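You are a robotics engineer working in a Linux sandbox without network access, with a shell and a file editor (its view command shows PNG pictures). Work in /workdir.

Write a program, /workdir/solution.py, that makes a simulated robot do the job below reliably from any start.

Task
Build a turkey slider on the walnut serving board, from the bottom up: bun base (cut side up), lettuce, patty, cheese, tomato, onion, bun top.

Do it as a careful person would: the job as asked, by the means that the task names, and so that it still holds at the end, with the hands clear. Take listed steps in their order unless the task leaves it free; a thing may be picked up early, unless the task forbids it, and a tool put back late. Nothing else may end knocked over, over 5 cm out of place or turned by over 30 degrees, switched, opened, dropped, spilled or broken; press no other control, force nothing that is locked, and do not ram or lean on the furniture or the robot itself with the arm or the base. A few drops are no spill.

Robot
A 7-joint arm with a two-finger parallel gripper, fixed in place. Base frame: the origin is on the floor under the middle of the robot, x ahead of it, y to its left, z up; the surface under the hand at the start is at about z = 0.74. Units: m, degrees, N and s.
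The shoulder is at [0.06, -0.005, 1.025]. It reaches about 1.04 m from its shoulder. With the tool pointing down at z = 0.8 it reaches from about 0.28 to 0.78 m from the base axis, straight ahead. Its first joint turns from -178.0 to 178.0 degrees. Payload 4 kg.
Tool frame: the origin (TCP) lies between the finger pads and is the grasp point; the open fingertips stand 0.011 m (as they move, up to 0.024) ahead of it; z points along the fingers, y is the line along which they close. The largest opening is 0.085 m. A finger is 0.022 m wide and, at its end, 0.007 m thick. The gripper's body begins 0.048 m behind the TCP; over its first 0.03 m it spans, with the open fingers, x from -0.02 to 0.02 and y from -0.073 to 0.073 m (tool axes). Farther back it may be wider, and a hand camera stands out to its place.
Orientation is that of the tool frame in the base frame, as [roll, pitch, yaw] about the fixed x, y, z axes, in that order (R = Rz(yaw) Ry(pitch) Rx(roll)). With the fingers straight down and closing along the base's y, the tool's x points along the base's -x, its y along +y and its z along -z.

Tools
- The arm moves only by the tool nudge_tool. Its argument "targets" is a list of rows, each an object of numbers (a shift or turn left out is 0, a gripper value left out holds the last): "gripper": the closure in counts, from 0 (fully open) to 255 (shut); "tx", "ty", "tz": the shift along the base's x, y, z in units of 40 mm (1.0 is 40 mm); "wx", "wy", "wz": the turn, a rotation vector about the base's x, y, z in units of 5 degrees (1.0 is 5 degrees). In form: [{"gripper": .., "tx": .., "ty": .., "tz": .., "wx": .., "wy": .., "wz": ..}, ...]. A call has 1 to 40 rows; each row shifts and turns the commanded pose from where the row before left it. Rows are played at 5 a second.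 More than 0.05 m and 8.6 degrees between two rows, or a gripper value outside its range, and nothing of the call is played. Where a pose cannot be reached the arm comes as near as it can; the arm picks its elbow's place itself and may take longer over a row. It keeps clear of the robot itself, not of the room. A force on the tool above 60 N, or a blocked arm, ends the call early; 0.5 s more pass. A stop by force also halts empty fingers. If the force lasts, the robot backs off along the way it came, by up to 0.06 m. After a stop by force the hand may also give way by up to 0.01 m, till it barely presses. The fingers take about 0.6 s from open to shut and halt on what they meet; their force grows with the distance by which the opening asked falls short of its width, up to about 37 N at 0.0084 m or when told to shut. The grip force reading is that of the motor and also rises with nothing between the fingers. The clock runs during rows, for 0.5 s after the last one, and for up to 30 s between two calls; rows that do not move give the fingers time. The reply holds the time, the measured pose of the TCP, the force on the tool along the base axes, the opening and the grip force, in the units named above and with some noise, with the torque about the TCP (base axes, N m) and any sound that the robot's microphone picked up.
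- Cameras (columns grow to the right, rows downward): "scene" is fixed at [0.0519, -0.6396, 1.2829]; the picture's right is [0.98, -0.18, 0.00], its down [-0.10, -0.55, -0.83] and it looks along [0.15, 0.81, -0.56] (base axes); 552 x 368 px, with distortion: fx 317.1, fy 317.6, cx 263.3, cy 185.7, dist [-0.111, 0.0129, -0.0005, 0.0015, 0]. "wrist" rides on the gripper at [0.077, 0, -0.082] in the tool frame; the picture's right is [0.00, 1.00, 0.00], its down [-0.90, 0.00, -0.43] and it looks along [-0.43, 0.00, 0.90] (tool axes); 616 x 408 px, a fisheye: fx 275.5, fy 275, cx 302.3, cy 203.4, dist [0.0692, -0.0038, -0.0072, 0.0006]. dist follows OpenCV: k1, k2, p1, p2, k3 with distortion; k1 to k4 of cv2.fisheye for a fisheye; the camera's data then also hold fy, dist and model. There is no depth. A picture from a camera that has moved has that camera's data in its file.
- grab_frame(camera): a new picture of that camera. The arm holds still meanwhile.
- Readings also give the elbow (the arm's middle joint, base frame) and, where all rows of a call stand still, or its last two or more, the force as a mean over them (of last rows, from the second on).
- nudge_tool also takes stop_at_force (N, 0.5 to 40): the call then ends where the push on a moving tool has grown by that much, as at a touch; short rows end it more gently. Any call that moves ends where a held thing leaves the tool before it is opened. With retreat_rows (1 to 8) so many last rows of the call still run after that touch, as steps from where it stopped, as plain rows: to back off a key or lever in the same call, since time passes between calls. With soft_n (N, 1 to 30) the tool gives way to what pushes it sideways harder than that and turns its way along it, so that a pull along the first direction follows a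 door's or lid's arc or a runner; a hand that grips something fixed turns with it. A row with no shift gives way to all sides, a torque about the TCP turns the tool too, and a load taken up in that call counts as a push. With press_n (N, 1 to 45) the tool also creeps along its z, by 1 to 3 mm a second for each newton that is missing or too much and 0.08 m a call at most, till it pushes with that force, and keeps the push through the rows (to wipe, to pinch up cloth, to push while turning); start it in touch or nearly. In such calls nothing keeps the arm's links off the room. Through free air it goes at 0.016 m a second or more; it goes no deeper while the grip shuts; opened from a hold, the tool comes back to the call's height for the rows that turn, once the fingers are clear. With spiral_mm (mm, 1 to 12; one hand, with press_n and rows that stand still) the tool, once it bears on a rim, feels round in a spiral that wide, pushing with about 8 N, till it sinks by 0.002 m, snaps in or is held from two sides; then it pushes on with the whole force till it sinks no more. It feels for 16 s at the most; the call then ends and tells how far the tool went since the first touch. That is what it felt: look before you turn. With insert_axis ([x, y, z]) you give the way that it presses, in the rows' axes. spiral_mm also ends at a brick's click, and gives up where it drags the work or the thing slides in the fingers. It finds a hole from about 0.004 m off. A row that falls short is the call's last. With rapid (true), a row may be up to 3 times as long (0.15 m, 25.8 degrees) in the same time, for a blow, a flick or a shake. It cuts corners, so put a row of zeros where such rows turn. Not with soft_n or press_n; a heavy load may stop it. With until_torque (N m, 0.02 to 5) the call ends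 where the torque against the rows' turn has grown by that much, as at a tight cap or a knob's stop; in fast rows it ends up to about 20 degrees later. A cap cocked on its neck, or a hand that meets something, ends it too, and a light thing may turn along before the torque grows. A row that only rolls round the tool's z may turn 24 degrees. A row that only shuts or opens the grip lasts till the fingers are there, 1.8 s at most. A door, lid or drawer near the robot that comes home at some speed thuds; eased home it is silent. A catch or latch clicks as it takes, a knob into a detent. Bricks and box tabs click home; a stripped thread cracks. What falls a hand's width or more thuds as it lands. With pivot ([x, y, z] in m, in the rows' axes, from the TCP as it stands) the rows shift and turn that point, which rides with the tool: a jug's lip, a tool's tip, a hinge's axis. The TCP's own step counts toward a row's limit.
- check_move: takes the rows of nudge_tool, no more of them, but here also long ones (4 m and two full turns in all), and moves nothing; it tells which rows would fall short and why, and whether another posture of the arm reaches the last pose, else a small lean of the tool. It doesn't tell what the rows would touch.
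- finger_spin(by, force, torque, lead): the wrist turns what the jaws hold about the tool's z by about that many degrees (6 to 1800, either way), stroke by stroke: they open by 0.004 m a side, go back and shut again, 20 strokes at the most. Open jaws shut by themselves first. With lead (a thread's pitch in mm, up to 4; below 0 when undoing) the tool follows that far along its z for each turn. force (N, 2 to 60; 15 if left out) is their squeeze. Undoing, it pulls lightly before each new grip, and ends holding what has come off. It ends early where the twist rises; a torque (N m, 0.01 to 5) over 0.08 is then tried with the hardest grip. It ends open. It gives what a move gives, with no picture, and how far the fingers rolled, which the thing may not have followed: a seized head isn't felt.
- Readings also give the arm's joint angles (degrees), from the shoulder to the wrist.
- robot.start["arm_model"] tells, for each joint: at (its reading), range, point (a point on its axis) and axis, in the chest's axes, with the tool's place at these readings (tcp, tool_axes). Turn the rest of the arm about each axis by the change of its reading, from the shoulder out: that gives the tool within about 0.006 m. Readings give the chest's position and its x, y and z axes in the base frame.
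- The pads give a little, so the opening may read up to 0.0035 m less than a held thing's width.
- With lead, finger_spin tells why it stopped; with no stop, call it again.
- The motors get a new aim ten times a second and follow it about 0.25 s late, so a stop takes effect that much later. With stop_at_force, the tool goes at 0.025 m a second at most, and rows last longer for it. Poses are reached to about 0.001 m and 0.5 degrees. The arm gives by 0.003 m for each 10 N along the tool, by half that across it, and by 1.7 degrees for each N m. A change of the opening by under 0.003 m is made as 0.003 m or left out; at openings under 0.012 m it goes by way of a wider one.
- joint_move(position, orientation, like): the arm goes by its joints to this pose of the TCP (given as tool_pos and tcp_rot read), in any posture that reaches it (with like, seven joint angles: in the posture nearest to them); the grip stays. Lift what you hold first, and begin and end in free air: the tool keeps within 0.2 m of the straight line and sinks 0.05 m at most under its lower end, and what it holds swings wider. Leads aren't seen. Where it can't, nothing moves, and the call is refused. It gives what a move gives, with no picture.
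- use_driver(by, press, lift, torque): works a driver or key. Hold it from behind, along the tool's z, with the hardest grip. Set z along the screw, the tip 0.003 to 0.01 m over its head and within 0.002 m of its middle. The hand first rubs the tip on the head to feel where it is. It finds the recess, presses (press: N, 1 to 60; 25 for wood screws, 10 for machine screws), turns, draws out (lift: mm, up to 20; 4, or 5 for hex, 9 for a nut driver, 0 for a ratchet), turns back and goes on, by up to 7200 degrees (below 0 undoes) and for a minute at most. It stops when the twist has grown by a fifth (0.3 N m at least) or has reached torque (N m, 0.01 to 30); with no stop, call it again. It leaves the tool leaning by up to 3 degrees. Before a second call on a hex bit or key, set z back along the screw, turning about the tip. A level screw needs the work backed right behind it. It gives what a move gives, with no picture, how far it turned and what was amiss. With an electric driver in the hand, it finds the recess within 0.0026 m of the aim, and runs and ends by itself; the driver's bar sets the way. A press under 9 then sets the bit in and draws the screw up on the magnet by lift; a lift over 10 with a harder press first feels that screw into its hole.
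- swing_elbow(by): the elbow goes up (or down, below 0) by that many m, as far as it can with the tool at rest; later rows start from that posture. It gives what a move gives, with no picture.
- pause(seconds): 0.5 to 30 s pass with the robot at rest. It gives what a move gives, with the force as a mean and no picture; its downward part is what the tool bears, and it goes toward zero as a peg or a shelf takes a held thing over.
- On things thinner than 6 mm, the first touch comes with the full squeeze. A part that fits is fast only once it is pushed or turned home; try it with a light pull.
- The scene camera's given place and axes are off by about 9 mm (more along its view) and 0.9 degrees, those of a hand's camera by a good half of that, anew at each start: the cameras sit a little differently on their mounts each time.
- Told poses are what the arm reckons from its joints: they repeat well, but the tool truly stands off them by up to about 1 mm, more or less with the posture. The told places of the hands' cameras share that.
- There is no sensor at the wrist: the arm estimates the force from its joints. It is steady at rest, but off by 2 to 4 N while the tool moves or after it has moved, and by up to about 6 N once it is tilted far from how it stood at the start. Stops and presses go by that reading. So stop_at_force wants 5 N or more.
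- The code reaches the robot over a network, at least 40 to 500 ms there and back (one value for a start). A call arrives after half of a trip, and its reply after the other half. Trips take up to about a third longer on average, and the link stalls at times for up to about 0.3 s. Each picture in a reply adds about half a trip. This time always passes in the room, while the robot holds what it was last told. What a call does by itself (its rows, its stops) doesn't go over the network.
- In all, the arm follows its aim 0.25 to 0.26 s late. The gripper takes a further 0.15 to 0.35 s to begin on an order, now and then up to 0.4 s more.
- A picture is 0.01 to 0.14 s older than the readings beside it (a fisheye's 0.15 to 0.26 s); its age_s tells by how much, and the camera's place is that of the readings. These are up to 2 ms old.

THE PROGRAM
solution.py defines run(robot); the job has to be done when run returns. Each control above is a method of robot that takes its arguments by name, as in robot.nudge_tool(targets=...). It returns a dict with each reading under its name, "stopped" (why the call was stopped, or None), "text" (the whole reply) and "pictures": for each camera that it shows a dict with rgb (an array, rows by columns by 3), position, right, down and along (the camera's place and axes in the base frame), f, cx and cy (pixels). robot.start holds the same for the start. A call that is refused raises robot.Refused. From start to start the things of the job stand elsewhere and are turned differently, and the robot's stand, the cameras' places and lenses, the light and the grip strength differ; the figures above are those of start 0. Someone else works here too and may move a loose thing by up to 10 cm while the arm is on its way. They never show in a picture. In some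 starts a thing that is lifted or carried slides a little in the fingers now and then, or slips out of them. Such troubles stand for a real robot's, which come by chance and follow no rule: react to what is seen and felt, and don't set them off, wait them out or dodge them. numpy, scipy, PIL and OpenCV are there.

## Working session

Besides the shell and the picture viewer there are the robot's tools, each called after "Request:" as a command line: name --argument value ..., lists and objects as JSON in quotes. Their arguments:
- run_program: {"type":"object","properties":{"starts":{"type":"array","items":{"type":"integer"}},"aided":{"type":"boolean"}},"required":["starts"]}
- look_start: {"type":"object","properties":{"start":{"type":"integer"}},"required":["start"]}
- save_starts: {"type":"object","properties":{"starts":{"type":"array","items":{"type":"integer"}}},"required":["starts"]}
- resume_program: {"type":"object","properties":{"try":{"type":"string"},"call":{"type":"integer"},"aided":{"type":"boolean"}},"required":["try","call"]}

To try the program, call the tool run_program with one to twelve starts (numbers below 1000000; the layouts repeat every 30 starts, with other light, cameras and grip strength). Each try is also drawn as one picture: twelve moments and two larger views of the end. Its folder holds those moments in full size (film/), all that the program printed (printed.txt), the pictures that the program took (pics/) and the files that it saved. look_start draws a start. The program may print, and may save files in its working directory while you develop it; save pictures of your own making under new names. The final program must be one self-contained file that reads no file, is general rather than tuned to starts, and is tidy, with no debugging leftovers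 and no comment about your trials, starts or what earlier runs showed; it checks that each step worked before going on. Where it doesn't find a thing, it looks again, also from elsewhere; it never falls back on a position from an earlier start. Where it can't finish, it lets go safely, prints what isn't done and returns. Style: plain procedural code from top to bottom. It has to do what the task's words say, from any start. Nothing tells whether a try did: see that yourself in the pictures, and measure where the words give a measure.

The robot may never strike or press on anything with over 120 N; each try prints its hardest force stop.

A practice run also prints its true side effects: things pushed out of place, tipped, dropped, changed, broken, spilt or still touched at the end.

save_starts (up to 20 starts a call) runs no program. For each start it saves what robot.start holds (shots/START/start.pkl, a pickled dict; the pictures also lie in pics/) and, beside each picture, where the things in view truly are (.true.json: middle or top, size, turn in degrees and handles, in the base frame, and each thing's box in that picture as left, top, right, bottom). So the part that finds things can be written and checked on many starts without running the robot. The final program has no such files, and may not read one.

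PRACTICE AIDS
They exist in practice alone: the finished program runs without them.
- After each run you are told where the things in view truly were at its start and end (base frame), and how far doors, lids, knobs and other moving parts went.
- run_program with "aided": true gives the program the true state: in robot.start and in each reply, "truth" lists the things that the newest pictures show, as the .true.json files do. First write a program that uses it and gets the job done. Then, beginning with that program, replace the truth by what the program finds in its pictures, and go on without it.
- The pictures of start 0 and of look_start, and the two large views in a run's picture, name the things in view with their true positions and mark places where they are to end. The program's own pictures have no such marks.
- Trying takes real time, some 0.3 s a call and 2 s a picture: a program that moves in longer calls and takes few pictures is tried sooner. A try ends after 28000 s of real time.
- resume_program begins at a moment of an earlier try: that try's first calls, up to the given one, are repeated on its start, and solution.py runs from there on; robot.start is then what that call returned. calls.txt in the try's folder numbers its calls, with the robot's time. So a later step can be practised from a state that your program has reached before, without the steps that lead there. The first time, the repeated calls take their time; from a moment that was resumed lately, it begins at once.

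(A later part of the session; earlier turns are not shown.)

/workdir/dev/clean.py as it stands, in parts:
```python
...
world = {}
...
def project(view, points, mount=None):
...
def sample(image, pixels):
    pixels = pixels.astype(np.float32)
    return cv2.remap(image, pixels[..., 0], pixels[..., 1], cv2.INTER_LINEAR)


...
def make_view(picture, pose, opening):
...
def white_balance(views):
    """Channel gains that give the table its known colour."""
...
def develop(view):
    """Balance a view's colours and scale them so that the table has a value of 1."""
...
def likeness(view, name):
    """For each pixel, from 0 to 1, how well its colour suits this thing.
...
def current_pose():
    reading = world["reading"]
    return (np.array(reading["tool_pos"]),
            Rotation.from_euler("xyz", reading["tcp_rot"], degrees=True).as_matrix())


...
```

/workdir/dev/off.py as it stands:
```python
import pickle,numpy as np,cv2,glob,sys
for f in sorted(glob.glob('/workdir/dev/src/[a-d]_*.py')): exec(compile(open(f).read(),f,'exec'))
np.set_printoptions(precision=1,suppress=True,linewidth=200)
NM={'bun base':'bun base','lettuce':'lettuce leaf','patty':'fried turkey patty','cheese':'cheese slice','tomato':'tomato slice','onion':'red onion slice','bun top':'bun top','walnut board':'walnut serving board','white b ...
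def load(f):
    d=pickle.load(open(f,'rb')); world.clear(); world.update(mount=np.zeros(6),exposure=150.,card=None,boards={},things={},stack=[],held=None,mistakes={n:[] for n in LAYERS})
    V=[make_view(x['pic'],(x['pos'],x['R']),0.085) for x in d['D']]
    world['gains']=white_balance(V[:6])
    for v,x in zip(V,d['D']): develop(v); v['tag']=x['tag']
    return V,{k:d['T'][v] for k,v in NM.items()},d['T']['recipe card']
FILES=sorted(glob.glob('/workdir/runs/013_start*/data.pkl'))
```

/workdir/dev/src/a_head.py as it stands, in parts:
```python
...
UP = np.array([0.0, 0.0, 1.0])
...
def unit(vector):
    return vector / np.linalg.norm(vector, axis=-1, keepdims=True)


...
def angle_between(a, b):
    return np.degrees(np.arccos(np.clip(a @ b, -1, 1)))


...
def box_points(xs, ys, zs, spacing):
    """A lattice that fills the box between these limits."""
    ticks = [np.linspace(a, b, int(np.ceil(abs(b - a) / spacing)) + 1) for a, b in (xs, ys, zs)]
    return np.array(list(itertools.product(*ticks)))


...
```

View /workdir/dev/s.png

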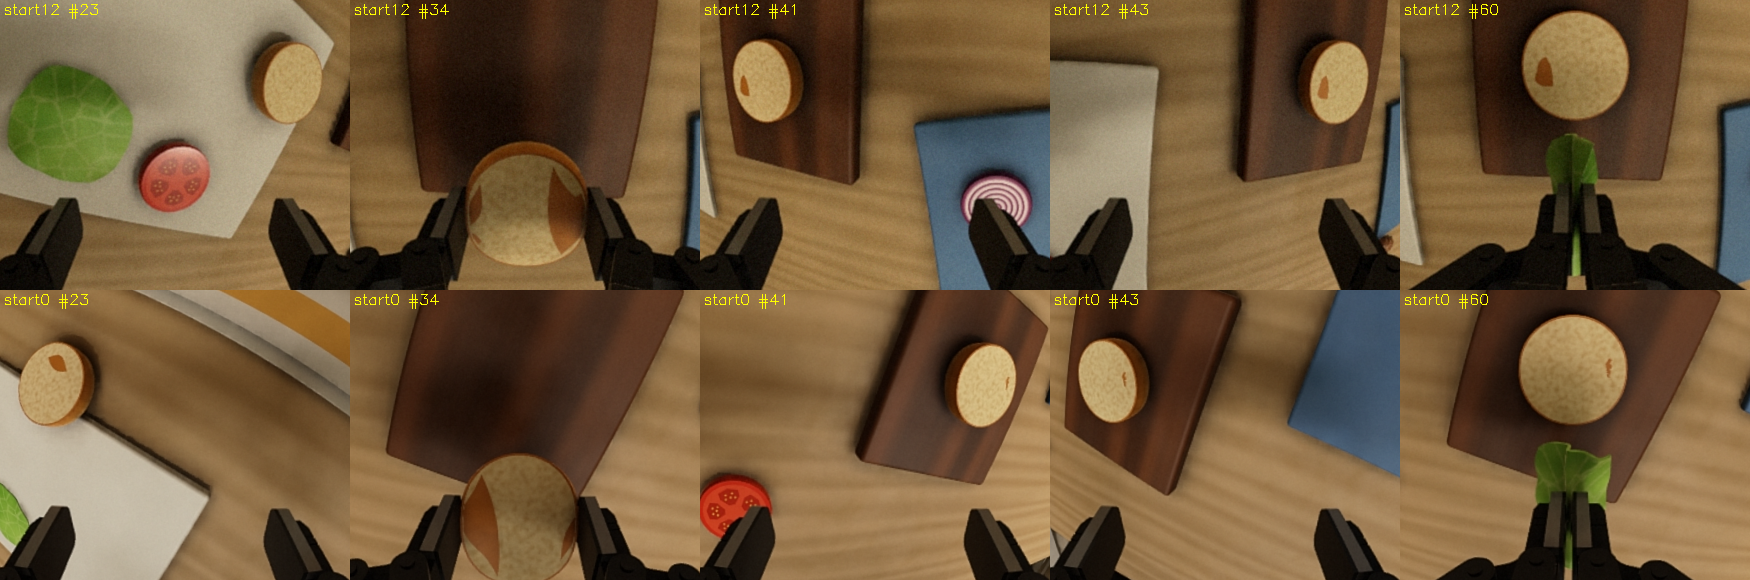

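```bash
cd /workdir; grep -A8 "#89 PIC" runs/015_start16/log.txt | cut -c1-200; echo; grep -B6 -A2 "#104 nudge" runs/015_start0/log.txt | cut -c1-200; echo;  grep "> survey\|find_board walnut\|examine bun\|spot bun base\|calibrate ->\|stack_is" runs/015_start10/log.txt | cut -c1-140 | head -40; grep -h -A1 "^  #.*nudge.* w 0.00" runs/015_start*/log.txt | grep -v PIC | grep nudge | awk '{print $(NF-2),$(NF-1)}' | tr '\n' ';'
```

```text
  #89 PIC
  #90 nudge t178 [0.6173, 0.1145, 0.8555] [-158.2, 0.4, 23.5] F [-1.4, -0.7, -0.3] w 0.0851 0.0 e1.25 
  #91 PIC
  = spot patty -> ([0.6126, 0.2361, 0.782] 0.6648) 
  = fit_disc patty -> ([0.6114, 0.2384, 0.7849] [0.1246, -0.1312, 0.9835] 0.35) 
  = measure patty -> False {centre:[0.6126, 0.2361, 0.782] normal:[0.0, 0.0, 1.0]} TRUE [0.612, 0.235, 0.782] top 0.789 
< examine patty -> None 
> survey
  > reset_posture

  #101 PIC
  = spot cheese -> ([0.5039, -0.2301, 0.75] 0.9283) 
  = fit_sheet cheese -> ([0.5046, -0.2313, 0.75] 90 0.949) 
  = measure cheese -> True {centre:[0.5046, -0.2313, 0.75] normal:[0.0, 0.0, 1.0] yaw:90 share:0.949} TRUE [0.503, -0.232, 0.75] top 0.75 1.0
  #102 nudge t217 [0.5046, -0.2313, 0.7884] [-179.7, 0.0, -0.2] F [0.3, -1.0, 2.2] w 0.0288 0.1 e1.31 
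  #103 nudge t219 [0.5048, -0.2315, 0.7781] [179.8, 0.1, 0.3] F [0.0, -0.5, 1.4] w 0.0288 0.2 e1.30 
  #104 nudge t222 [0.5052, -0.2311, 0.7967] [179.8, 0.0, 0.5] F [-0.1, 1.8, -0.8] w 0.0085 2.1 e1.32 STOP stopped in row 9: the held thing left the tool; the commanded pose is now the measured one
  #105 nudge t223 [0.5038, -0.2311, 0.8151] [179.8, 0.0, 0.0] F [0.9, 0.2, -0.3] w 0.0023 0.0 e1.32 
  #106 PIC

> survey
  = find_board walnut board -> {centre:[0.5074, 0.0649, 0.756] yaw:140.4} 
  = spot bun base -> ([0.392, 0.224, 0.755] 0.8949) 
    = calibrate -> (12 0.09778) [0.0011, 0.0023, -0.0055, 0.0075, -0.0013, -0.0009]
  = find_board walnut board -> {centre:[0.5044, 0.0631, 0.756] yaw:141.2} 
  = spot bun base -> ([0.388, 0.222, 0.755] 0.9082) 
> examine bun base
< examine bun base -> None 
> survey
  = find_board walnut board -> {centre:[0.5047, 0.0625, 0.756] yaw:140.9} 
  = spot bun base -> ([0.386, 0.224, 0.755] 0.9489) 
> examine bun base
  = spot bun base -> ([0.386, 0.222, 0.757] 0.9638) 
< examine bun base -> (view view) 
  = spot bun base -> ([0.387, 0.2227, 0.757] 0.977) 
  = find_board walnut board -> {centre:[0.4695, 0.1085, 0.756] yaw:141.9} 
  = stack_is_there -> False 
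> survey
  = find_board walnut board -> {centre:[0.4686, 0.1098, 0.756] yaw:141.2} 
  = spot bun base -> ([0.42, 0.34, 0.755] 0.9617) 
> examine bun base
< examine bun base -> None 
> survey
  = find_board walnut board -> {centre:[0.4691, 0.1094, 0.756] yaw:140.9} 
  = spot bun base -> ([0.42, 0.34, 0.755] 0.9329) 
> examine bun base
< examine bun base -> None 
> survey
  = find_board walnut board -> {centre:[0.4696, 0.1091, 0.756] yaw:141.1} 
  = spot bun base -> ([0.42, 0.34, 0.755] 0.9203) 
> examine bun base
  = spot bun base -> ([0.42, 0.34, 0.757] 0.9498) 
< examine bun base -> (view view) 
  = spot bun base -> ([0.4197, 0.3401, 0.757] 0.9587) 
  = find_board walnut board -> {centre:[0.4707, 0.111, 0.756] yaw:140.5} 
  = stack_is_there -> True 
> examine bun base
  = spot bun base -> ([0.4696, 0.1091, 0.773] 0.946) 
< examine bun base -> (view view) 
  = spot bun base -> ([0.4697, 0.1098, 0.773] 0.7811) 
0.0028 6.4;0.0028 6.9;0.0028 6.4;the measured;0.0023 0.0;0.0044 4.8;0.0044 5.3;0.0044 3.8;0.0027 16.1;0.0027 15.9;0.0027 16.1;0.0044 5.0;0.0044 4.6;0.0044 4.7;0.003 5.6;0.003 5.9;0.003 5.6;0.0044 6.6;0.0044 6.4;0.0041 4.9;0.0027 5.3;0.0027 5.7;0.0027 5.6;0.0024 16.2;0.0024 15.8;0.0024 16.4;0.0036 39.1;0.0036 38.7;0.0036 38.4;0.0029 6.0;0.0029 5.8;0.0032 6.3;
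```

```bash
cd /workdir; for r in 006_start10 007_start10 008_start10 009_start10 010_start10 011_start10; do echo "== $r"; sed -n '/^def run/,$p' runs/$r/solution.py | grep -v "^ *print\|global\|open('log" | cut -c1-210 | grep -i "key\|for \|grip(\|w=\|w0\|var" | head -9; done
```

```text
== 006_start10
    for g0,pn in ((160,4),(160,7),(160,12),(185,12),(140,7)):
        grip(robot,g0,'press',n=5,press_n=pn)
        note(robot.nudge_tool(targets=[{'gripper':int(g)} for g in np.linspace(g0,255,8)]+[{'gripper':255}]*2,press_n=pn),'shut')
        note(robot.nudge_tool(targets=[{'gripper':int(g)} for g in np.linspace(255,g0-10,8)]+[{'gripper':g0-10}]*2),'spread')
== 007_start10
    for name,D,z in (('bun base',0.0592,0.74),('fried turkey patty',0.0565,0.74),('bun top',0.0596,0.74),('tomato slice',0.0514,0.749),('red onion slice',0.0473,0.74)):
        for d in (-1,0,1,2,3,5):
            grip(robot,cnt(D+0.006),n=2)
            r=grip(robot,cnt(D-d/1000),n=3); print('  d',d,'ask',round(0.085*(1-cnt(D-d/1000)/255),4),'w',r['grip_width'],'ff',r['finger_force'],r['wrist_force'])
        grip(robot,cnt(D+0.02)); go(robot,p+[0,0,0.09],R); snap(robot); show(name)
== 008_start10
    key=round(robot.start['tool_pos'][0],2)
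    w0,w1={0.44:(0.018,0.0),0.46:(0.024,0.0),0.42:(0.030,0.010),0.51:(0.040,0.016)}[key]
    for name in ('lettuce leaf','cheese slice'):
        go(robot,[c[0],c[1],0.85],R,g=cnt(w0))
        grip(robot,cnt(w0),'press',n=3,press_n=5)
        grip(robot,cnt(w0),'open')
        grip(robot,cnt(0.012))
        note(robot.nudge_tool(targets=[{'gripper':cnt(0.012)}]*3+[{'gripper':cnt(w0+0.004)}]*4,press_n=4),'spread')
== 009_start10
    for i in range(24):
        w=[0.018,0.024,0.030][i%3]
        else: r=grip(robot,cnt(w),f'press {w}',n=6,press_n=5)
== 010_start10
    key=round(robot.start['tool_pos'][1],2)
    name,mode={0.32:('lettuce leaf','pos0.5'),0.20:('lettuce leaf','pos1.5'),0.09:('lettuce leaf','press3'),-0.16:('lettuce leaf','press8'),-0.31:('cheese slice','press5'),-0.15:('lettuce leaf','press5')}[key]
    az=(np.degrees(np.arctan2(e[1],e[0]))+45)%90-45; R=out(az); w=0.029
    for i in range(30):
        else: r=grip(robot,cnt(w),mode,n=6,press_n=float(mode[5:]))
== 011_start10
    key=round(robot.start['tool_pos'][1],2)
    spread={0.32:0,0.19:1,0.07:0,-0.09:1}[key]
    for name,D,H,sq in (('bun base',0.0592,0.017,0.007),('lettuce leaf',0,0.0015,0),('fried turkey patty',0.055,0.015,0.004),('cheese slice',0,0.002,0),('tomato slice',0.0514,0.009,0.0035),('red onion slice',0.
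            grip(robot,cnt(D-sq),'grip')
            grip(robot,cnt(D+0.016),'open')
            az=(np.degrees(np.arctan2(e[1],e[0]))-azi(c)+45)%90-45+azi(c); R=out(az); R2=out(azi(B)); w=0.029
            grip(robot,cnt(0.034),'open')
    for n in S['T']:
```

```bash
cd /workdir; for r in 010_start0 010_start2 010_start3 011_start12 011_start7; do echo "== $r"; cat runs/$r/log.txt runs/$r/printed.txt 2>/dev/null| grep "ITEM\|TRY\|lettuce leaf \[\|cheese slice \[" | sed 's/sides.*//' | cut -c1-110 | head -14; done
```

```text
== 010_start0
      lettuce leaf [0.59, 0.349, 0.75] top 0.751 open 1.0 
== 010_start2
      lettuce leaf [0.569, 0.398, 0.75] top 0.751 open 1.0 
== 010_start3
      lettuce leaf [0.528, 0.33, 0.75] top 0.751 open 1.0 
== 011_start12
ITEM bun base
ITEM lettuce leaf
      lettuce leaf [0.597, 0.26, 0.824] top 0.84 open 0.44 
      lettuce leaf [0.676, -0.056, 0.824] top 0.839 open 0.41 
      lettuce leaf [0.677, -0.055, 0.778] top 0.79 open 0.56 
      lettuce leaf [0.675, -0.06, 0.777] top 0.788 open 0.81 
ITEM fried turkey patty
ITEM cheese slice
      cheese slice [0.52, -0.342, 0.818] top 0.831 open 0.6 
      cheese slice [0.598, -0.2, 0.758] top 0.767 open 0.99 
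      cheese slice [0.598, -0.2, 0.758] top 0.767 open 0.99 
      cheese slice [0.598, -0.2, 0.758] top 0.767 open 0.99 
ITEM tomato slice
ITEM red onion slice
== 011_start7
ITEM bun base
ITEM lettuce leaf
```

```bash
cd /workdir; grep -B1 -A7 "> examine bun base" runs/015_start10/log.txt | cut -c1-330 | grep -v "spot\|map_\|PIC\|survey" | sed -n '1,5p;14,24p'; python3 - <<'E'
import pickle
d=pickle.load(open('/workdir/runs/015_start10/calls.pkl','rb'))
for i,(n,k,r) in enumerate(d['calls'][:110]):
    if r and n=='nudge_tool' and ('short' in r['text'] or 'reach' in r['text']): print(i+1,r['text'][:600]); print(r.get('joint angles'))
print(d['calls'][21][2].keys())
E
```

```text
> examine bun base
  #22 nudge t59 [0.4161, 0.1034, 0.8214] [-158.2, -0.4, 34.8] F [1.0, -2.2, -0.3] w 0.0853 0.1 e1.14 
  #24 nudge t62 [0.3318, 0.2258, 0.822] [172.9, 0.0, 34.4] F [0.7, -1.0, -1.3] w 0.0853 0.1 e1.23 
  #25 nudge t63 [0.3318, 0.2255, 0.8219] [173.0, 0.0, 34.4] F [0.4, -1.1, -1.1] w 0.0853 0.0 e1.19 
  #26 nudge t64 [0.3317, 0.2254, 0.822] [173.0, -0.7, 34.4] F [1.1, -1.0, -1.9] w 0.0853 0.1 e1.23 
--
> examine bun base
  #75 nudge t173 [0.4662, 0.2274, 0.8209] [-158.3, -0.1, 43.5] F [0.8, -0.2, -0.2] w 0.0853 0.0 e1.06 
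  #77 nudge t175 [0.3977, 0.3, 0.822] [-177.6, -0.3, 43.2] F [0.2, -0.5, 0.9] w 0.0853 0.1 e1.16 
  #78 nudge t176 [0.3981, 0.2997, 0.8219] [-177.4, -0.3, 43.2] F [0.3, -0.6, 0.7] w 0.0853 0.0 e1.16 
  #79 nudge t177 [0.3982, 0.2995, 0.8218] [-177.9, -0.9, 42.7] F [-0.1, 0.0, 1.4] w 0.0853 0.1 e1.16 
  #80 nudge t178 [0.3991, 0.2996, 0.8228] [-177.9, -0.9, 42.7] F [-0.8, -0.1, 1.2] w 0.0853 0.0 e1.16 
< examine bun base -> None 
--
> examine bun base
  #95 nudge t217 [0.4671, 0.2273, 0.8212] [-158.2, 0.2, 43.4] F [-0.2, -1.1, 1.2] w 0.0853 0.2 e1.06 
12 clock: 28.6
tool_pos: [0.6405, 0.3006, 1.0011]
tcp_rot: [-179.7, -22.1, 12.1]
wrist_force: [-1.0, 0.0, 0.5]
ft_torque: [-0.29, 0.07, -0.03]
grip_width: 0.0196
finger_force: 0.0
joint angles: [175.4, -57.4, 95.7, 72.4, 75.3, 82.0, -55.9]
elbow: [0.4111, -0.016, 1.257]
out of reach, approached as far as the arm can: row 10 (row 10: joint 1 at its end (1 is at the shoulder); short by 0.033 m and 2.0 degrees)
joints allow a turn about the tool's z of: [120.0, -230.0]
chest position: [0.0001, -0.0, 1.0247]
chest axes: [[1.0, 0.0, 0.0], [0.0, 1.0, 0.0], [0.0, 0.0, 1.0]]
[175.4, -57.4, 95.7, 72.4, 75.3, 82.0, -55.9]
24 clock: 61.5
tool_pos: [0.3318, 0.2258, 0.822]
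tcp_rot: [172.9, 0.0, 34.4]
wrist_force: [0.7, -1.0, -1.3]
ft_torque: [0.05, 0.15, 0.06]
grip_width: 0.0853
finger_force: 0.1
joint angles: [175.6, -61.4, 96.7, 122.6, 69.8, 76.9, -78.5]
elbow: [0.4259, -0.0161, 1.232]
out of reach, approached as far as the arm can: row 8 (row 8: joint 1 at its end (1 is at the shoulder); short by 0.03 m and 6.0 degrees)
joints allow a turn about the tool's z of: [100.0, -250.0]
chest position: [0.0001, -0.0, 1.0247]
chest axes: [[1.0, 0.0001, 0.0], [-0.0001, 1.0, 0.0], [0.0, 0.0, 1.0]]
[175.6, -61.4, 96.7, 122.6, 69.8, 76.9, -78.5]
25 clock: 62.6
tool_pos: [0.3318, 0.2255, 0.8219]
tcp_rot: [173.0, 0.0, 34.4]
wrist_force: [0.4, -1.1, -1.1]
ft_torque: [0.0, 0.09, 0.01]
grip_width: 0.0853
finger_force: 0.0
joint angles: [175.3, -67.2, 91.1, 122.6, 72.1, 84.0, -81.2]
elbow: [0.4449, -0.02, 1.194]
out of reach, approached as far as the arm can: row 2 (row 2: joint 1 at its end (1 is at the shoulder); short by 0.004 m and 1.0 degrees)
joints allow a turn about the tool's z of: [90.0, -250.0]
chest position: [0.0001, -0.0, 1.0247]
chest axes: [[1.0, 0.0, 0.0], [0.0, 1.0, 0.0], [0.0, 0.0, 1.0]]
[175.3, -67.2, 91.1, 122.6, 72.1, 84.0, -81.2]
26 clock: 63.8
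tool_pos: [0.3317, 0.2254, 0.822]
tcp_rot: [173.0, -0.7, 34.4]
wrist_force: [1.1, -1.0, -1.9]
ft_torque: [0.03, 0.19, 0.02]
grip_width: 0.0853
finger_force: 0.1
joint angles: [175.2, -61.9, 95.9, 123.3, 70.6, 77.2, -79.5]
elbow: [0.428, -0.0179, 1.229]
out of reach, approached as far as the arm can: row 3 (row 3: joint 1 at its end (1 is at the shoulder); short by 0.008 m and 2.0 degrees)
joints allow a turn about the tool's z of: [90.0, -260.0]
chest position: [0.0001, -0.0, 1.0247]
chest axes: [[1.0, 0.0, 0.0], [0.0, 1.0, 0.0], [0.0, 0.0, 1.0]]
[175.2, -61.9, 95.9, 123.3, 70.6, 77.2, -79.5]
27 clock: 64.9
tool_pos: [0.3316, 0.2257, 0.8219]
tcp_rot: [172.8, -1.0, 34.4]
wrist_force: [1.6, -0.3, -0.3]
ft_torque: [-0.1, 0.26, -0.06]
grip_width: 0.0853
finger_force: 0.1
joint angles: [175.3, -64.2, 93.5, 123.6, 72.0, 80.3, -81.3]
elbow: [0.4359, -0.019, 1.2129]
out of reach, approached as far as the arm can: row 2 (row 2: joint 1 at its end (1 is at the shoulder); short by 0.004 m and 1.0 degrees)
joints allow a turn about the tool's z of: [90.0, -260.0]
chest position: [0.0001, -0.0, 1.0247]
chest axes: [[1.0, 0.0, 0.0], [0.0, 1.0, 0.0], [0.0, 0.0, 1.0]]
[175.3, -64.2, 93.5, 123.6, 72.0, 80.3, -81.3]
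73 clock: 164.0
tool_pos: [0.6204, 0.269, 1.0004]
tcp_rot: [180.0, -21.8, -6.5]
wrist_force: [-1.7, 1.4, -0.4]
ft_torque: [-0.31, -0.19, -0.05]
grip_width: 0.02
finger_force: 0.1
joint angles: [175.4, -57.2, 93.9, 75.8, 78.6, 89.7, -77.2]
elbow: [0.4099, -0.016, 1.2579]
out of reach, approached as far as the arm can: row 9 (row 9: joint 1 at its end (1 is at the shoulder); short by 0.003 m and 0.0 degrees)
joints allow a turn about the tool's z of: [90.0, -250.0]
chest position: [0.0001, -0.0, 1.0247]
chest axes: [[1.0, 0.0, 0.0], [0.0, 1.0, 0.0], [0.0, 0.0, 1.0]]
[175.4, -57.2, 93.9, 75.8, 78.6, 89.7, -77.2]
77 clock: 174.9
tool_pos: [0.3977, 0.3, 0.822]
tcp_rot: [-177.6, -0.3, 43.2]
wrist_force: [0.2, -0.5, 0.9]
ft_torque: [-0.03, 0.12, -0.08]
grip_width: 0.0853
finger_force: 0.1
joint angles: [175.5, -72.7, 91.3, 105.1, 72.5, 82.2, -56.2]
elbow: [0.459, -0.019, 1.156]
out of reach, approached as far as the arm can: row 6 (row 6: joint 1 at its end (1 is at the shoulder); short by 0.014 m and 3.0 degrees)
joints allow a turn about the tool's z of: [120.0, -230.0]
chest position: [0.0001, -0.0, 1.0247]
chest axes: [[1.0, 0.0001, 0.0], [-0.0001, 1.0, 0.0], [0.0, 0.0, 1.0]]
[175.5, -72.7, 91.3, 105.1, 72.5, 82.2, -56.2]
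78 clock: 176.0
tool_pos: [0.3981, 0.2997, 0.8219]
tcp_rot: [-177.4, -0.3, 43.2]
wrist_force: [0.3, -0.6, 0.7]
ft_torque: [0.0, 0.1, -0.1]
grip_width: 0.0853
finger_force: 0.0
joint angles: [175.3, -72.8, 91.2, 105.0, 72.4, 82.1, -56.0]
elbow: [0.4603, -0.021, 1.1551]
out of reach, approached as far as the arm can: row 2 (row 2: joint 1 at its end (1 is at the shoulder); short by 0.006 m and 1.0 degrees)
joints allow a turn about the tool's z of: [120.0, -230.0]
chest position: [0.0001, -0.0, 1.0247]
chest axes: [[1.0, 0.0, 0.0], [0.0, 1.0, 0.0], [0.0, 0.0, 1.0]]
[175.3, -72.8, 91.2, 105.0, 72.4, 82.1, -56.0]
79 clock: 177.3
tool_pos: [0.3982, 0.2995, 0.8218]
tcp_rot: [-177.9, -0.9, 42.7]
wrist_force: [-0.1, 0.0, 1.4]
ft_torque: [-0.07, 0.09, -0.06]
grip_width: 0.0853
finger_force: 0.1
joint angles: [175.4, -72.4, 91.4, 105.8, 73.1, 81.7, -57.3]
elbow: [0.459, -0.0199, 1.1579]
out of reach, approached as far as the arm can: row 3 (row 3: joint 1 at its end (1 is at the shoulder); short by 0.008 m and 2.0 degrees)
joints allow a turn about the tool's z of: [120.0, -230.0]
chest position: [0.0001, -0.0, 1.0247]
chest axes: [[1.0, 0.0, 0.0], [0.0, 1.0, 0.0], [0.0, 0.0, 1.0]]
[175.4, -72.4, 91.4, 105.8, 73.1, 81.7, -57.3]
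80 clock: 178.4
tool_pos: [0.3991, 0.2996, 0.8228]
tcp_rot: [-177.9, -0.9, 42.7]
wrist_force: [-0.8, -0.1, 1.2]
ft_torque: [-0.09, 0.05, -0.01]
grip_width: 0.0853
finger_force: 0.0
joint angles: [175.3, -72.4, 91.3, 105.5, 72.9, 81.8, -57.0]
elbow: [0.459, -0.021, 1.1583]
out of reach, approached as far as the arm can: row 2 (row 2: joint 1 at its end (1 is at the shoulder); short by 0.006 m and 1.0 degrees)
joints allow a turn about the tool's z of: [120.0, -230.0]
chest position: [0.0001, -0.0, 1.0247]
chest axes: [[1.0, 0.0, 0.0], [0.0, 1.0, 0.0], [0.0, 0.0, 1.0]]
[175.3, -72.4, 91.3, 105.5, 72.9, 81.8, -57.0]
93 clock: 209.2
tool_pos: [0.6405, 0.3001, 1.0003]
tcp_rot: [-179.7, -22.2, 12.1]
wrist_force: [-1.0, 0.0, 0.8]
ft_torque: [-0.14, -0.01, 0.2]
grip_width: 0.0196
finger_force: 0.1
joint angles: [175.3, -62.2, 87.7, 72.7, 82.5, 87.9, -57.5]
elbow: [0.4289, -0.0191, 1.2267]
out of reach, approached as far as the arm can: row 10 (row 10: joint 1 at its end (1 is at the shoulder); short by 0.033 m and 1.0 degrees)
joints allow a turn about the tool's z of: [120.0, -230.0]
chest position: [0.0001, -0.0, 1.0247]
chest axes: [[1.0, 0.0, 0.0], [0.0, 1.0, 0.0], [0.0, 0.0, 1.0]]
[175.3, -62.2, 87.7, 72.7, 82.5, 87.9, -57.5]
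97 clock: 219.0
tool_pos: [0.3978, 0.2992, 0.8226]
tcp_rot: [-177.4, -0.3, 43.8]
wrist_force: [0.5, -0.5, 0.2]
ft_torque: [-0.02, 0.16, 0.15]
grip_width: 0.0853
finger_force: 0.1
joint angles: [175.4, -75.3, 88.4, 105.0, 74.1, 85.4, -56.5]
elbow: [0.4651, -0.0208, 1.1382]
out of reach, approached as far as the arm can: row 6 (row 6: joint 1 at its end (1 is at the shoulder); short by 0.014 m and 3.0 degrees)
joints allow a turn about the tool's z of: [120.0, -230.0]
chest position: [0.0001, -0.0, 1.0247]
chest axes: [[1.0, 0.0001, 0.0], [-0.0001, 1.0, 0.0], [0.0, 0.0, 1.0]]
[175.4, -75.3, 88.4, 105.0, 74.1, 85.4, -56.5]
98 clock: 220.0
tool_pos: [0.3973, 0.2994, 0.822]
tcp_rot: [-177.3, -0.2, 43.9]
wrist_force: [1.2, -0.8, -0.6]
ft_torque: [0.08, 0.37, 0.14]
grip_width: 0.0853
finger_force: 0.1
joint angles: [175.3, -70.0, 94.4, 105.0, 70.2, 78.6, -54.0]
elbow: [0.4529, -0.02, 1.1751]
out of reach, approached as far as the arm can: row 2 (row 2: joint 1 at its end (1 is at the shoulder); short by 0.005 m and 1.0 degrees)
joints allow a turn about the tool's z of: [120.0, -230.0]
chest position: [0.0001, -0.0, 1.0247]
chest axes: [[1.0, 0.0, 0.0], [0.0, 1.0, 0.0], [0.0, 0.0, 1.0]]
[175.3, -70.0, 94.4, 105.0, 70.2, 78.6, -54.0]
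99 clock: 221.3
tool_pos: [0.3976, 0.2995, 0.8217]
tcp_rot: [-177.7, -0.8, 43.4]
wrist_force: [0.6, 0.2, -1.3]
ft_torque: [-0.09, 0.26, 0.13]
grip_width: 0.0853
finger_force: 0.1
joint angles: [175.4, -69.7, 94.5, 105.7, 70.8, 78.2, -55.2]
elbow: [0.452, -0.02, 1.1759]
out of reach, approached as far as the arm can: row 3 (row 3: joint 1 at its end (1 is at the shoulder); short by 0.008 m and 2.0 degrees)
joints allow a turn about the tool's z of: [120.0, -230.0]
chest position: [0.0001, -0.0, 1.0247]
chest axes: [[1.0, 0.0, 0.0], [0.0, 1.0, 0.0], [0.0, 0.0, 1.0]]
[175.4, -69.7, 94.5, 105.7, 70.8, 78.2, -55.2]
100 clock: 222.3
tool_pos: [0.3982, 0.2999, 0.8229]
tcp_rot: [-177.7, -0.9, 42.8]
wrist_force: [1.2, 0.7, -1.5]
ft_torque: [-0.21, 0.34, 0.01]
grip_width: 0.0853
finger_force: 0.0
joint angles: [175.3, -70.1, 93.8, 105.5, 71.1, 78.9, -55.8]
elbow: [0.453, -0.02, 1.1741]
out of reach, approached as far as the arm can: row 2 (row 2: joint 1 at its end (1 is at the shoulder); short by 0.006 m and 1.0 degrees)
joints allow a turn about the tool's z of: [120.0, -230.0]
chest position: [0.0001, -0.0, 1.0247]
chest axes: [[1.0, 0.0, 0.0], [0.0, 1.0, 0.0], [0.0, 0.0, 1.0]]
[175.3, -70.1, 93.8, 105.5, 71.1, 78.9, -55.8]
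dict_keys(['stopped', 'text', 'clock', 'tool_pos', 'tcp_rot', 'wrist_force', 'ft_torque', 'grip_width', 'finger_force', 'joint angles', 'elbow', "joints allow a turn about the tool's z of", 'chest position', 'chest axes', 'pictures'])
```

```bash
cd /workdir; python3 - <<'E'
import pickle,numpy as np
for s in (0,4,10,12,16,25):
    d=pickle.load(open(f'/workdir/runs/015_start{s}/calls.pkl','rb'))
    J=np.array([r['joint angles'] for n,k,r in d['calls'] if r and 'joint angles' in r and r['tool_pos'][2]<0.95])
    print(s,d['calls'][0][1]['like'][0].__round__(),d['calls'][0][2]['joint angles'],'low poses min',J.min(0).round(),'max',J.max(0).round())
E
cat > dev/rep.py <<'E'
# offline access to a recorded run
import pickle,re,glob,os,numpy as np,cv2
exec(open('/workdir/dev/clean.py').read())
np.set_printoptions(precision=4,suppress=True,linewidth=200)
class Run:
    def __init__(s,name):
        s.d='/workdir/runs/'+name; s.log=open(s.d+'/log.txt').read(); s.calls=pickle.load(open(s.d+'/calls.pkl','rb'))['calls']
        fs=sorted(glob.glob(s.d+'/pics/*_wrist.png'),key=lambda f:int(os.path.basename(f).split('_')[0]))[1:]
        s.ns=[int(x) for x in re.findall(r'#(\d+) PIC',s.log)]; s.F=dict(zip(s.ns,fs[-len(s.ns):]))
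        world.clear(); world.update(mount=np.zeros(6),gains=None,exposure=150.,card=None,boards={},things={},stack=[],held=None)
        world['gains']=white_balance([s.view(n) for n in s.ns[:6]])
        world['mount']=np.array(eval(re.search(r'mount (\[.*\])',s.log).group(1)))
    def view(s,n):
        r=s.calls[n-1][2]; world['reading']=next(c[2] for c in s.calls[:n-1][::-1] if c[2] and c[0]!='grab_frame')
        p=dict(r['pictures']['wrist'],rgb=cv2.imread(s.F[n])[...,::-1])
        v=make_view(p,current_pose(),world['reading']['grip_width'])
        if world['gains'] is not None: develop(v)
        return v
def show(ims,cols=4):
    ims=[(np.clip(i if i.ndim==3 else np.dstack([i]*3),0,1)*255).astype(np.uint8)[...,::-1] for i in ims]
    while len(ims)%cols: ims.append(ims[0]*0)
    cv2.imwrite('/workdir/dev/s.png',np.vstack([np.hstack(ims[i:i+cols]) for i in range(0,len(ims),cols)]))
E
cat > /tmp/a.py <<'E'
exec(open('/workdir/dev/rep.py').read())
R=Run('015_start16'); ims=[]
for n in (89,91,95,99):
    v=R.view(n); c=project(v,np.array([0.612,0.235,0.782])).astype(int); sl=np.s_[max(c[1]-70,0):max(c[1]-70,0)+140,c[0]-70:c[0]+70]
    ims+=[cv2.resize(x[sl],(330,330)) for x in (v['rgb']*0.7,likeness(v,'patty'))]
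show(ims)
E
timeout 100 python3 /tmp/a.py
```

```text
0 -19 [-16.5, 6.6, 3.9, 105.7, -1.2, 52.5, 1.8] low poses min [-76.  23. -59.  31.   6. -21. -98.] max [ 52.  75.  27. 136.  66.  80.  50.]
4 1 [-0.9, 6.8, -0.7, 105.3, -0.1, 53.1, 1.1] low poses min [ -64.   28.  -64.   23.    0.   22. -101.] max [ 60.  78.  -2. 120.  45.  79.  45.]
10 36 [39.4, 6.2, 4.3, 106.0, -0.6, 52.8, 1.2] low poses min [ -39.  -86.   15.   47.  -52.   32. -132.] max [176.  65. 111. 126.  74.  94.  80.]
12 9 [6.8, 6.6, -0.9, 105.5, -0.1, 53.0, 1.2] low poses min [-87.  30. -57.  49.   6.  13. -97.] max [ 36.  69.  -8. 123.  46.  78.  55.]
16 -12 [-10.1, 6.8, 3.2, 105.3, -0.9, 53.0, 1.7] low poses min [ -45.  -87.  -65.   24.    4.   33. -102.] max [175.  78.  98. 115. 102.  99.  46.]
25 -11 [-9.5, 6.5, 2.7, 105.7, -0.9, 52.7, 1.4] low poses min [-76.  36. -55.  28.   9.  32. -96.] max [ 48.  75. -12. 113.  45.  80.  56.]Traceback (most recent call last):
  File "/tmp/a.py", line 5, in <module>
    ims+=[cv2.resize(x[sl],(330,330)) for x in (v['rgb']*0.7,likeness(v,'patty'))]
          ~~~~~~~~~~^^^^^^^^^^^^^^^^^
cv2.error: OpenCV(4.12.0) /io/opencv/modules/imgproc/src/resize.cpp:4208: error: (-215:Assertion failed) !ssize.empty() in function 'resize'
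```

View /workdir/dev/s.png

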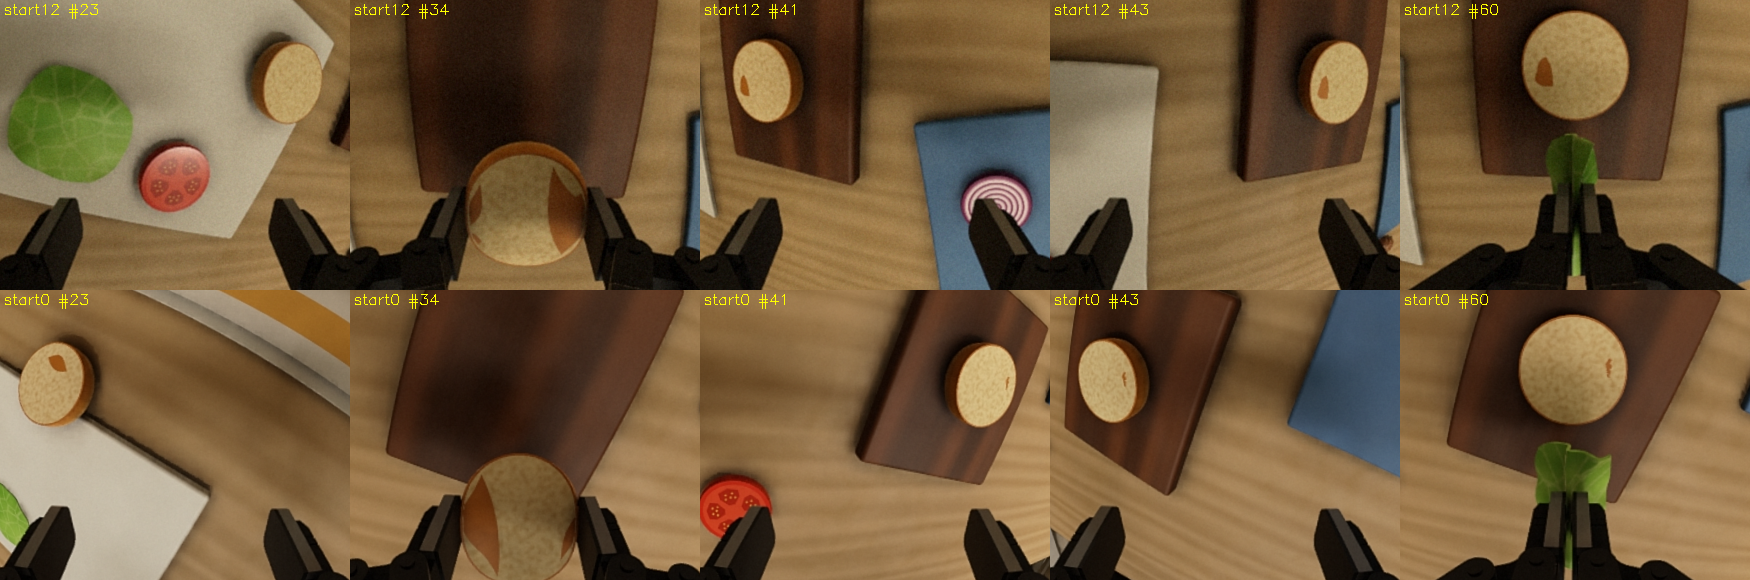

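```bash
cd /workdir; sed -i 's/(89,91,95,99)/(89,91)/' /tmp/a.py; timeout 100 python3 /tmp/a.py
```

```text
(no output)
```

View /workdir/dev/s.png

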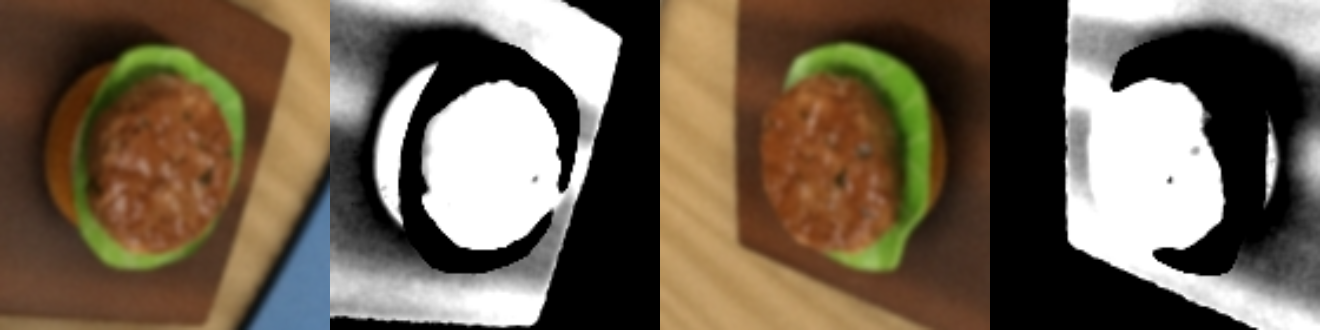

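```bash
cd /workdir; cat > /tmp/a.py <<'E'
exec(open('/workdir/dev/off.py').read())
np.set_printoptions(precision=2)
for f in FILES:
    V,T,card=load(f); out={}
    for name,r in (('patty',0.018),('bun top',0.018),('walnut board',0.055)):
        c=np.array(T[name]['centre']); c[2]+={'patty':0.007,'bun top':0.01,'walnut board':0.008}[name]; vals=[]
        for v in V:
            P=c+box_points((-r*.7,r*.7),(-r*.7,r*.7),(0,0),r/8); px=project(v,P[None])
            if sample(v['free'],px).min()<0.99 or angle_between(unit(v['position']-c),UP)>50: continue
            h,s,val=(sample(x,px)[0] for x in v['hsv'])
            g=sample(likeness(v,'sesame'),px).mean()
            vals.append([np.median(h),np.median(s),np.median(val),np.percentile(s*val,50 if name!='walnut board' else 80),g])
        out[name]=np.array(vals)
    print(f.split('/')[-2][9:],'|'.join(' %s n%d h%.0f s%.2f C %.2f-%.2f ses %.3f-%.3f '%(k[:4],len(a),np.median(a[:,0]),np.median(a[:,1]),a[:,3].min(),a[:,3].max(),a[:,4].min(),a[:,4].max()) for k,a in out.items() if len(a)))
    del V
E
timeout 500 python3 /tmp/a.py
```

```text
120  patt n10 h23 s0.74 C 0.38-0.51 ses 0.000-0.007 | bun  n6 h24 s0.73 C 0.66-0.81 ses 0.007-0.155 | waln n6 h23 s0.55 C 0.27-0.36 ses 0.000-0.000 
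121  patt n10 h24 s0.71 C 0.40-0.53 ses 0.000-0.009 | bun  n3 h25 s0.79 C 0.61-0.73 ses 0.119-0.131 | waln n7 h24 s0.56 C 0.29-0.41 ses 0.000-0.000 
125  patt n7 h23 s0.57 C 0.37-0.52 ses 0.001-0.013 | bun  n9 h25 s0.74 C 0.62-0.80 ses 0.021-0.167 | waln n7 h23 s0.54 C 0.28-0.40 ses 0.000-0.000 
128  patt n8 h23 s0.63 C 0.42-0.57 ses 0.001-0.010 | bun  n5 h24 s0.71 C 0.67-0.87 ses 0.123-0.147 | waln n6 h22 s0.57 C 0.27-0.35 ses 0.000-0.000 
132  patt n7 h24 s0.62 C 0.49-0.55 ses 0.000-0.002 | bun  n4 h26 s0.72 C 0.67-0.83 ses 0.005-0.132 | waln n9 h24 s0.60 C 0.32-0.43 ses 0.000-0.000 
135  patt n6 h23 s0.60 C 0.37-0.48 ses 0.002-0.013 | bun  n7 h24 s0.76 C 0.61-0.72 ses 0.023-0.161 | waln n8 h22 s0.63 C 0.26-0.36 ses 0.000-0.000 
136  patt n10 h23 s0.68 C 0.39-0.50 ses 0.002-0.031 | bun  n4 h24 s0.81 C 0.61-0.68 ses 0.089-0.164 | waln n6 h23 s0.63 C 0.26-0.36 ses 0.000-0.000 
138  patt n10 h23 s0.62 C 0.36-0.52 ses 0.004-0.026 | bun  n6 h24 s0.73 C 0.59-0.80 ses 0.006-0.179 | waln n8 h22 s0.59 C 0.26-0.38 ses 0.000-0.000 
139  patt n12 h25 s0.69 C 0.41-0.57 ses 0.001-0.006 | bun  n10 h26 s0.73 C 0.62-0.84 ses 0.009-0.172 | waln n4 h24 s0.50 C 0.33-0.38 ses 0.000-0.000 
140  patt n9 h25 s0.71 C 0.40-0.51 ses 0.003-0.029 | bun  n6 h25 s0.75 C 0.61-0.78 ses 0.035-0.169 | waln n9 h23 s0.60 C 0.25-0.36 ses 0.000-0.000 
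144  patt n9 h25 s0.67 C 0.43-0.55 ses 0.000-0.005 | bun  n9 h25 s0.71 C 0.61-0.75 ses 0.002-0.130 | waln n6 h24 s0.53 C 0.30-0.39 ses 0.000-0.000 
146  patt n9 h24 s0.61 C 0.38-0.54 ses 0.002-0.017 | bun  n7 h24 s0.70 C 0.62-0.79 ses 0.053-0.161 | waln n8 h23 s0.53 C 0.26-0.37 ses 0.000-0.000 
```

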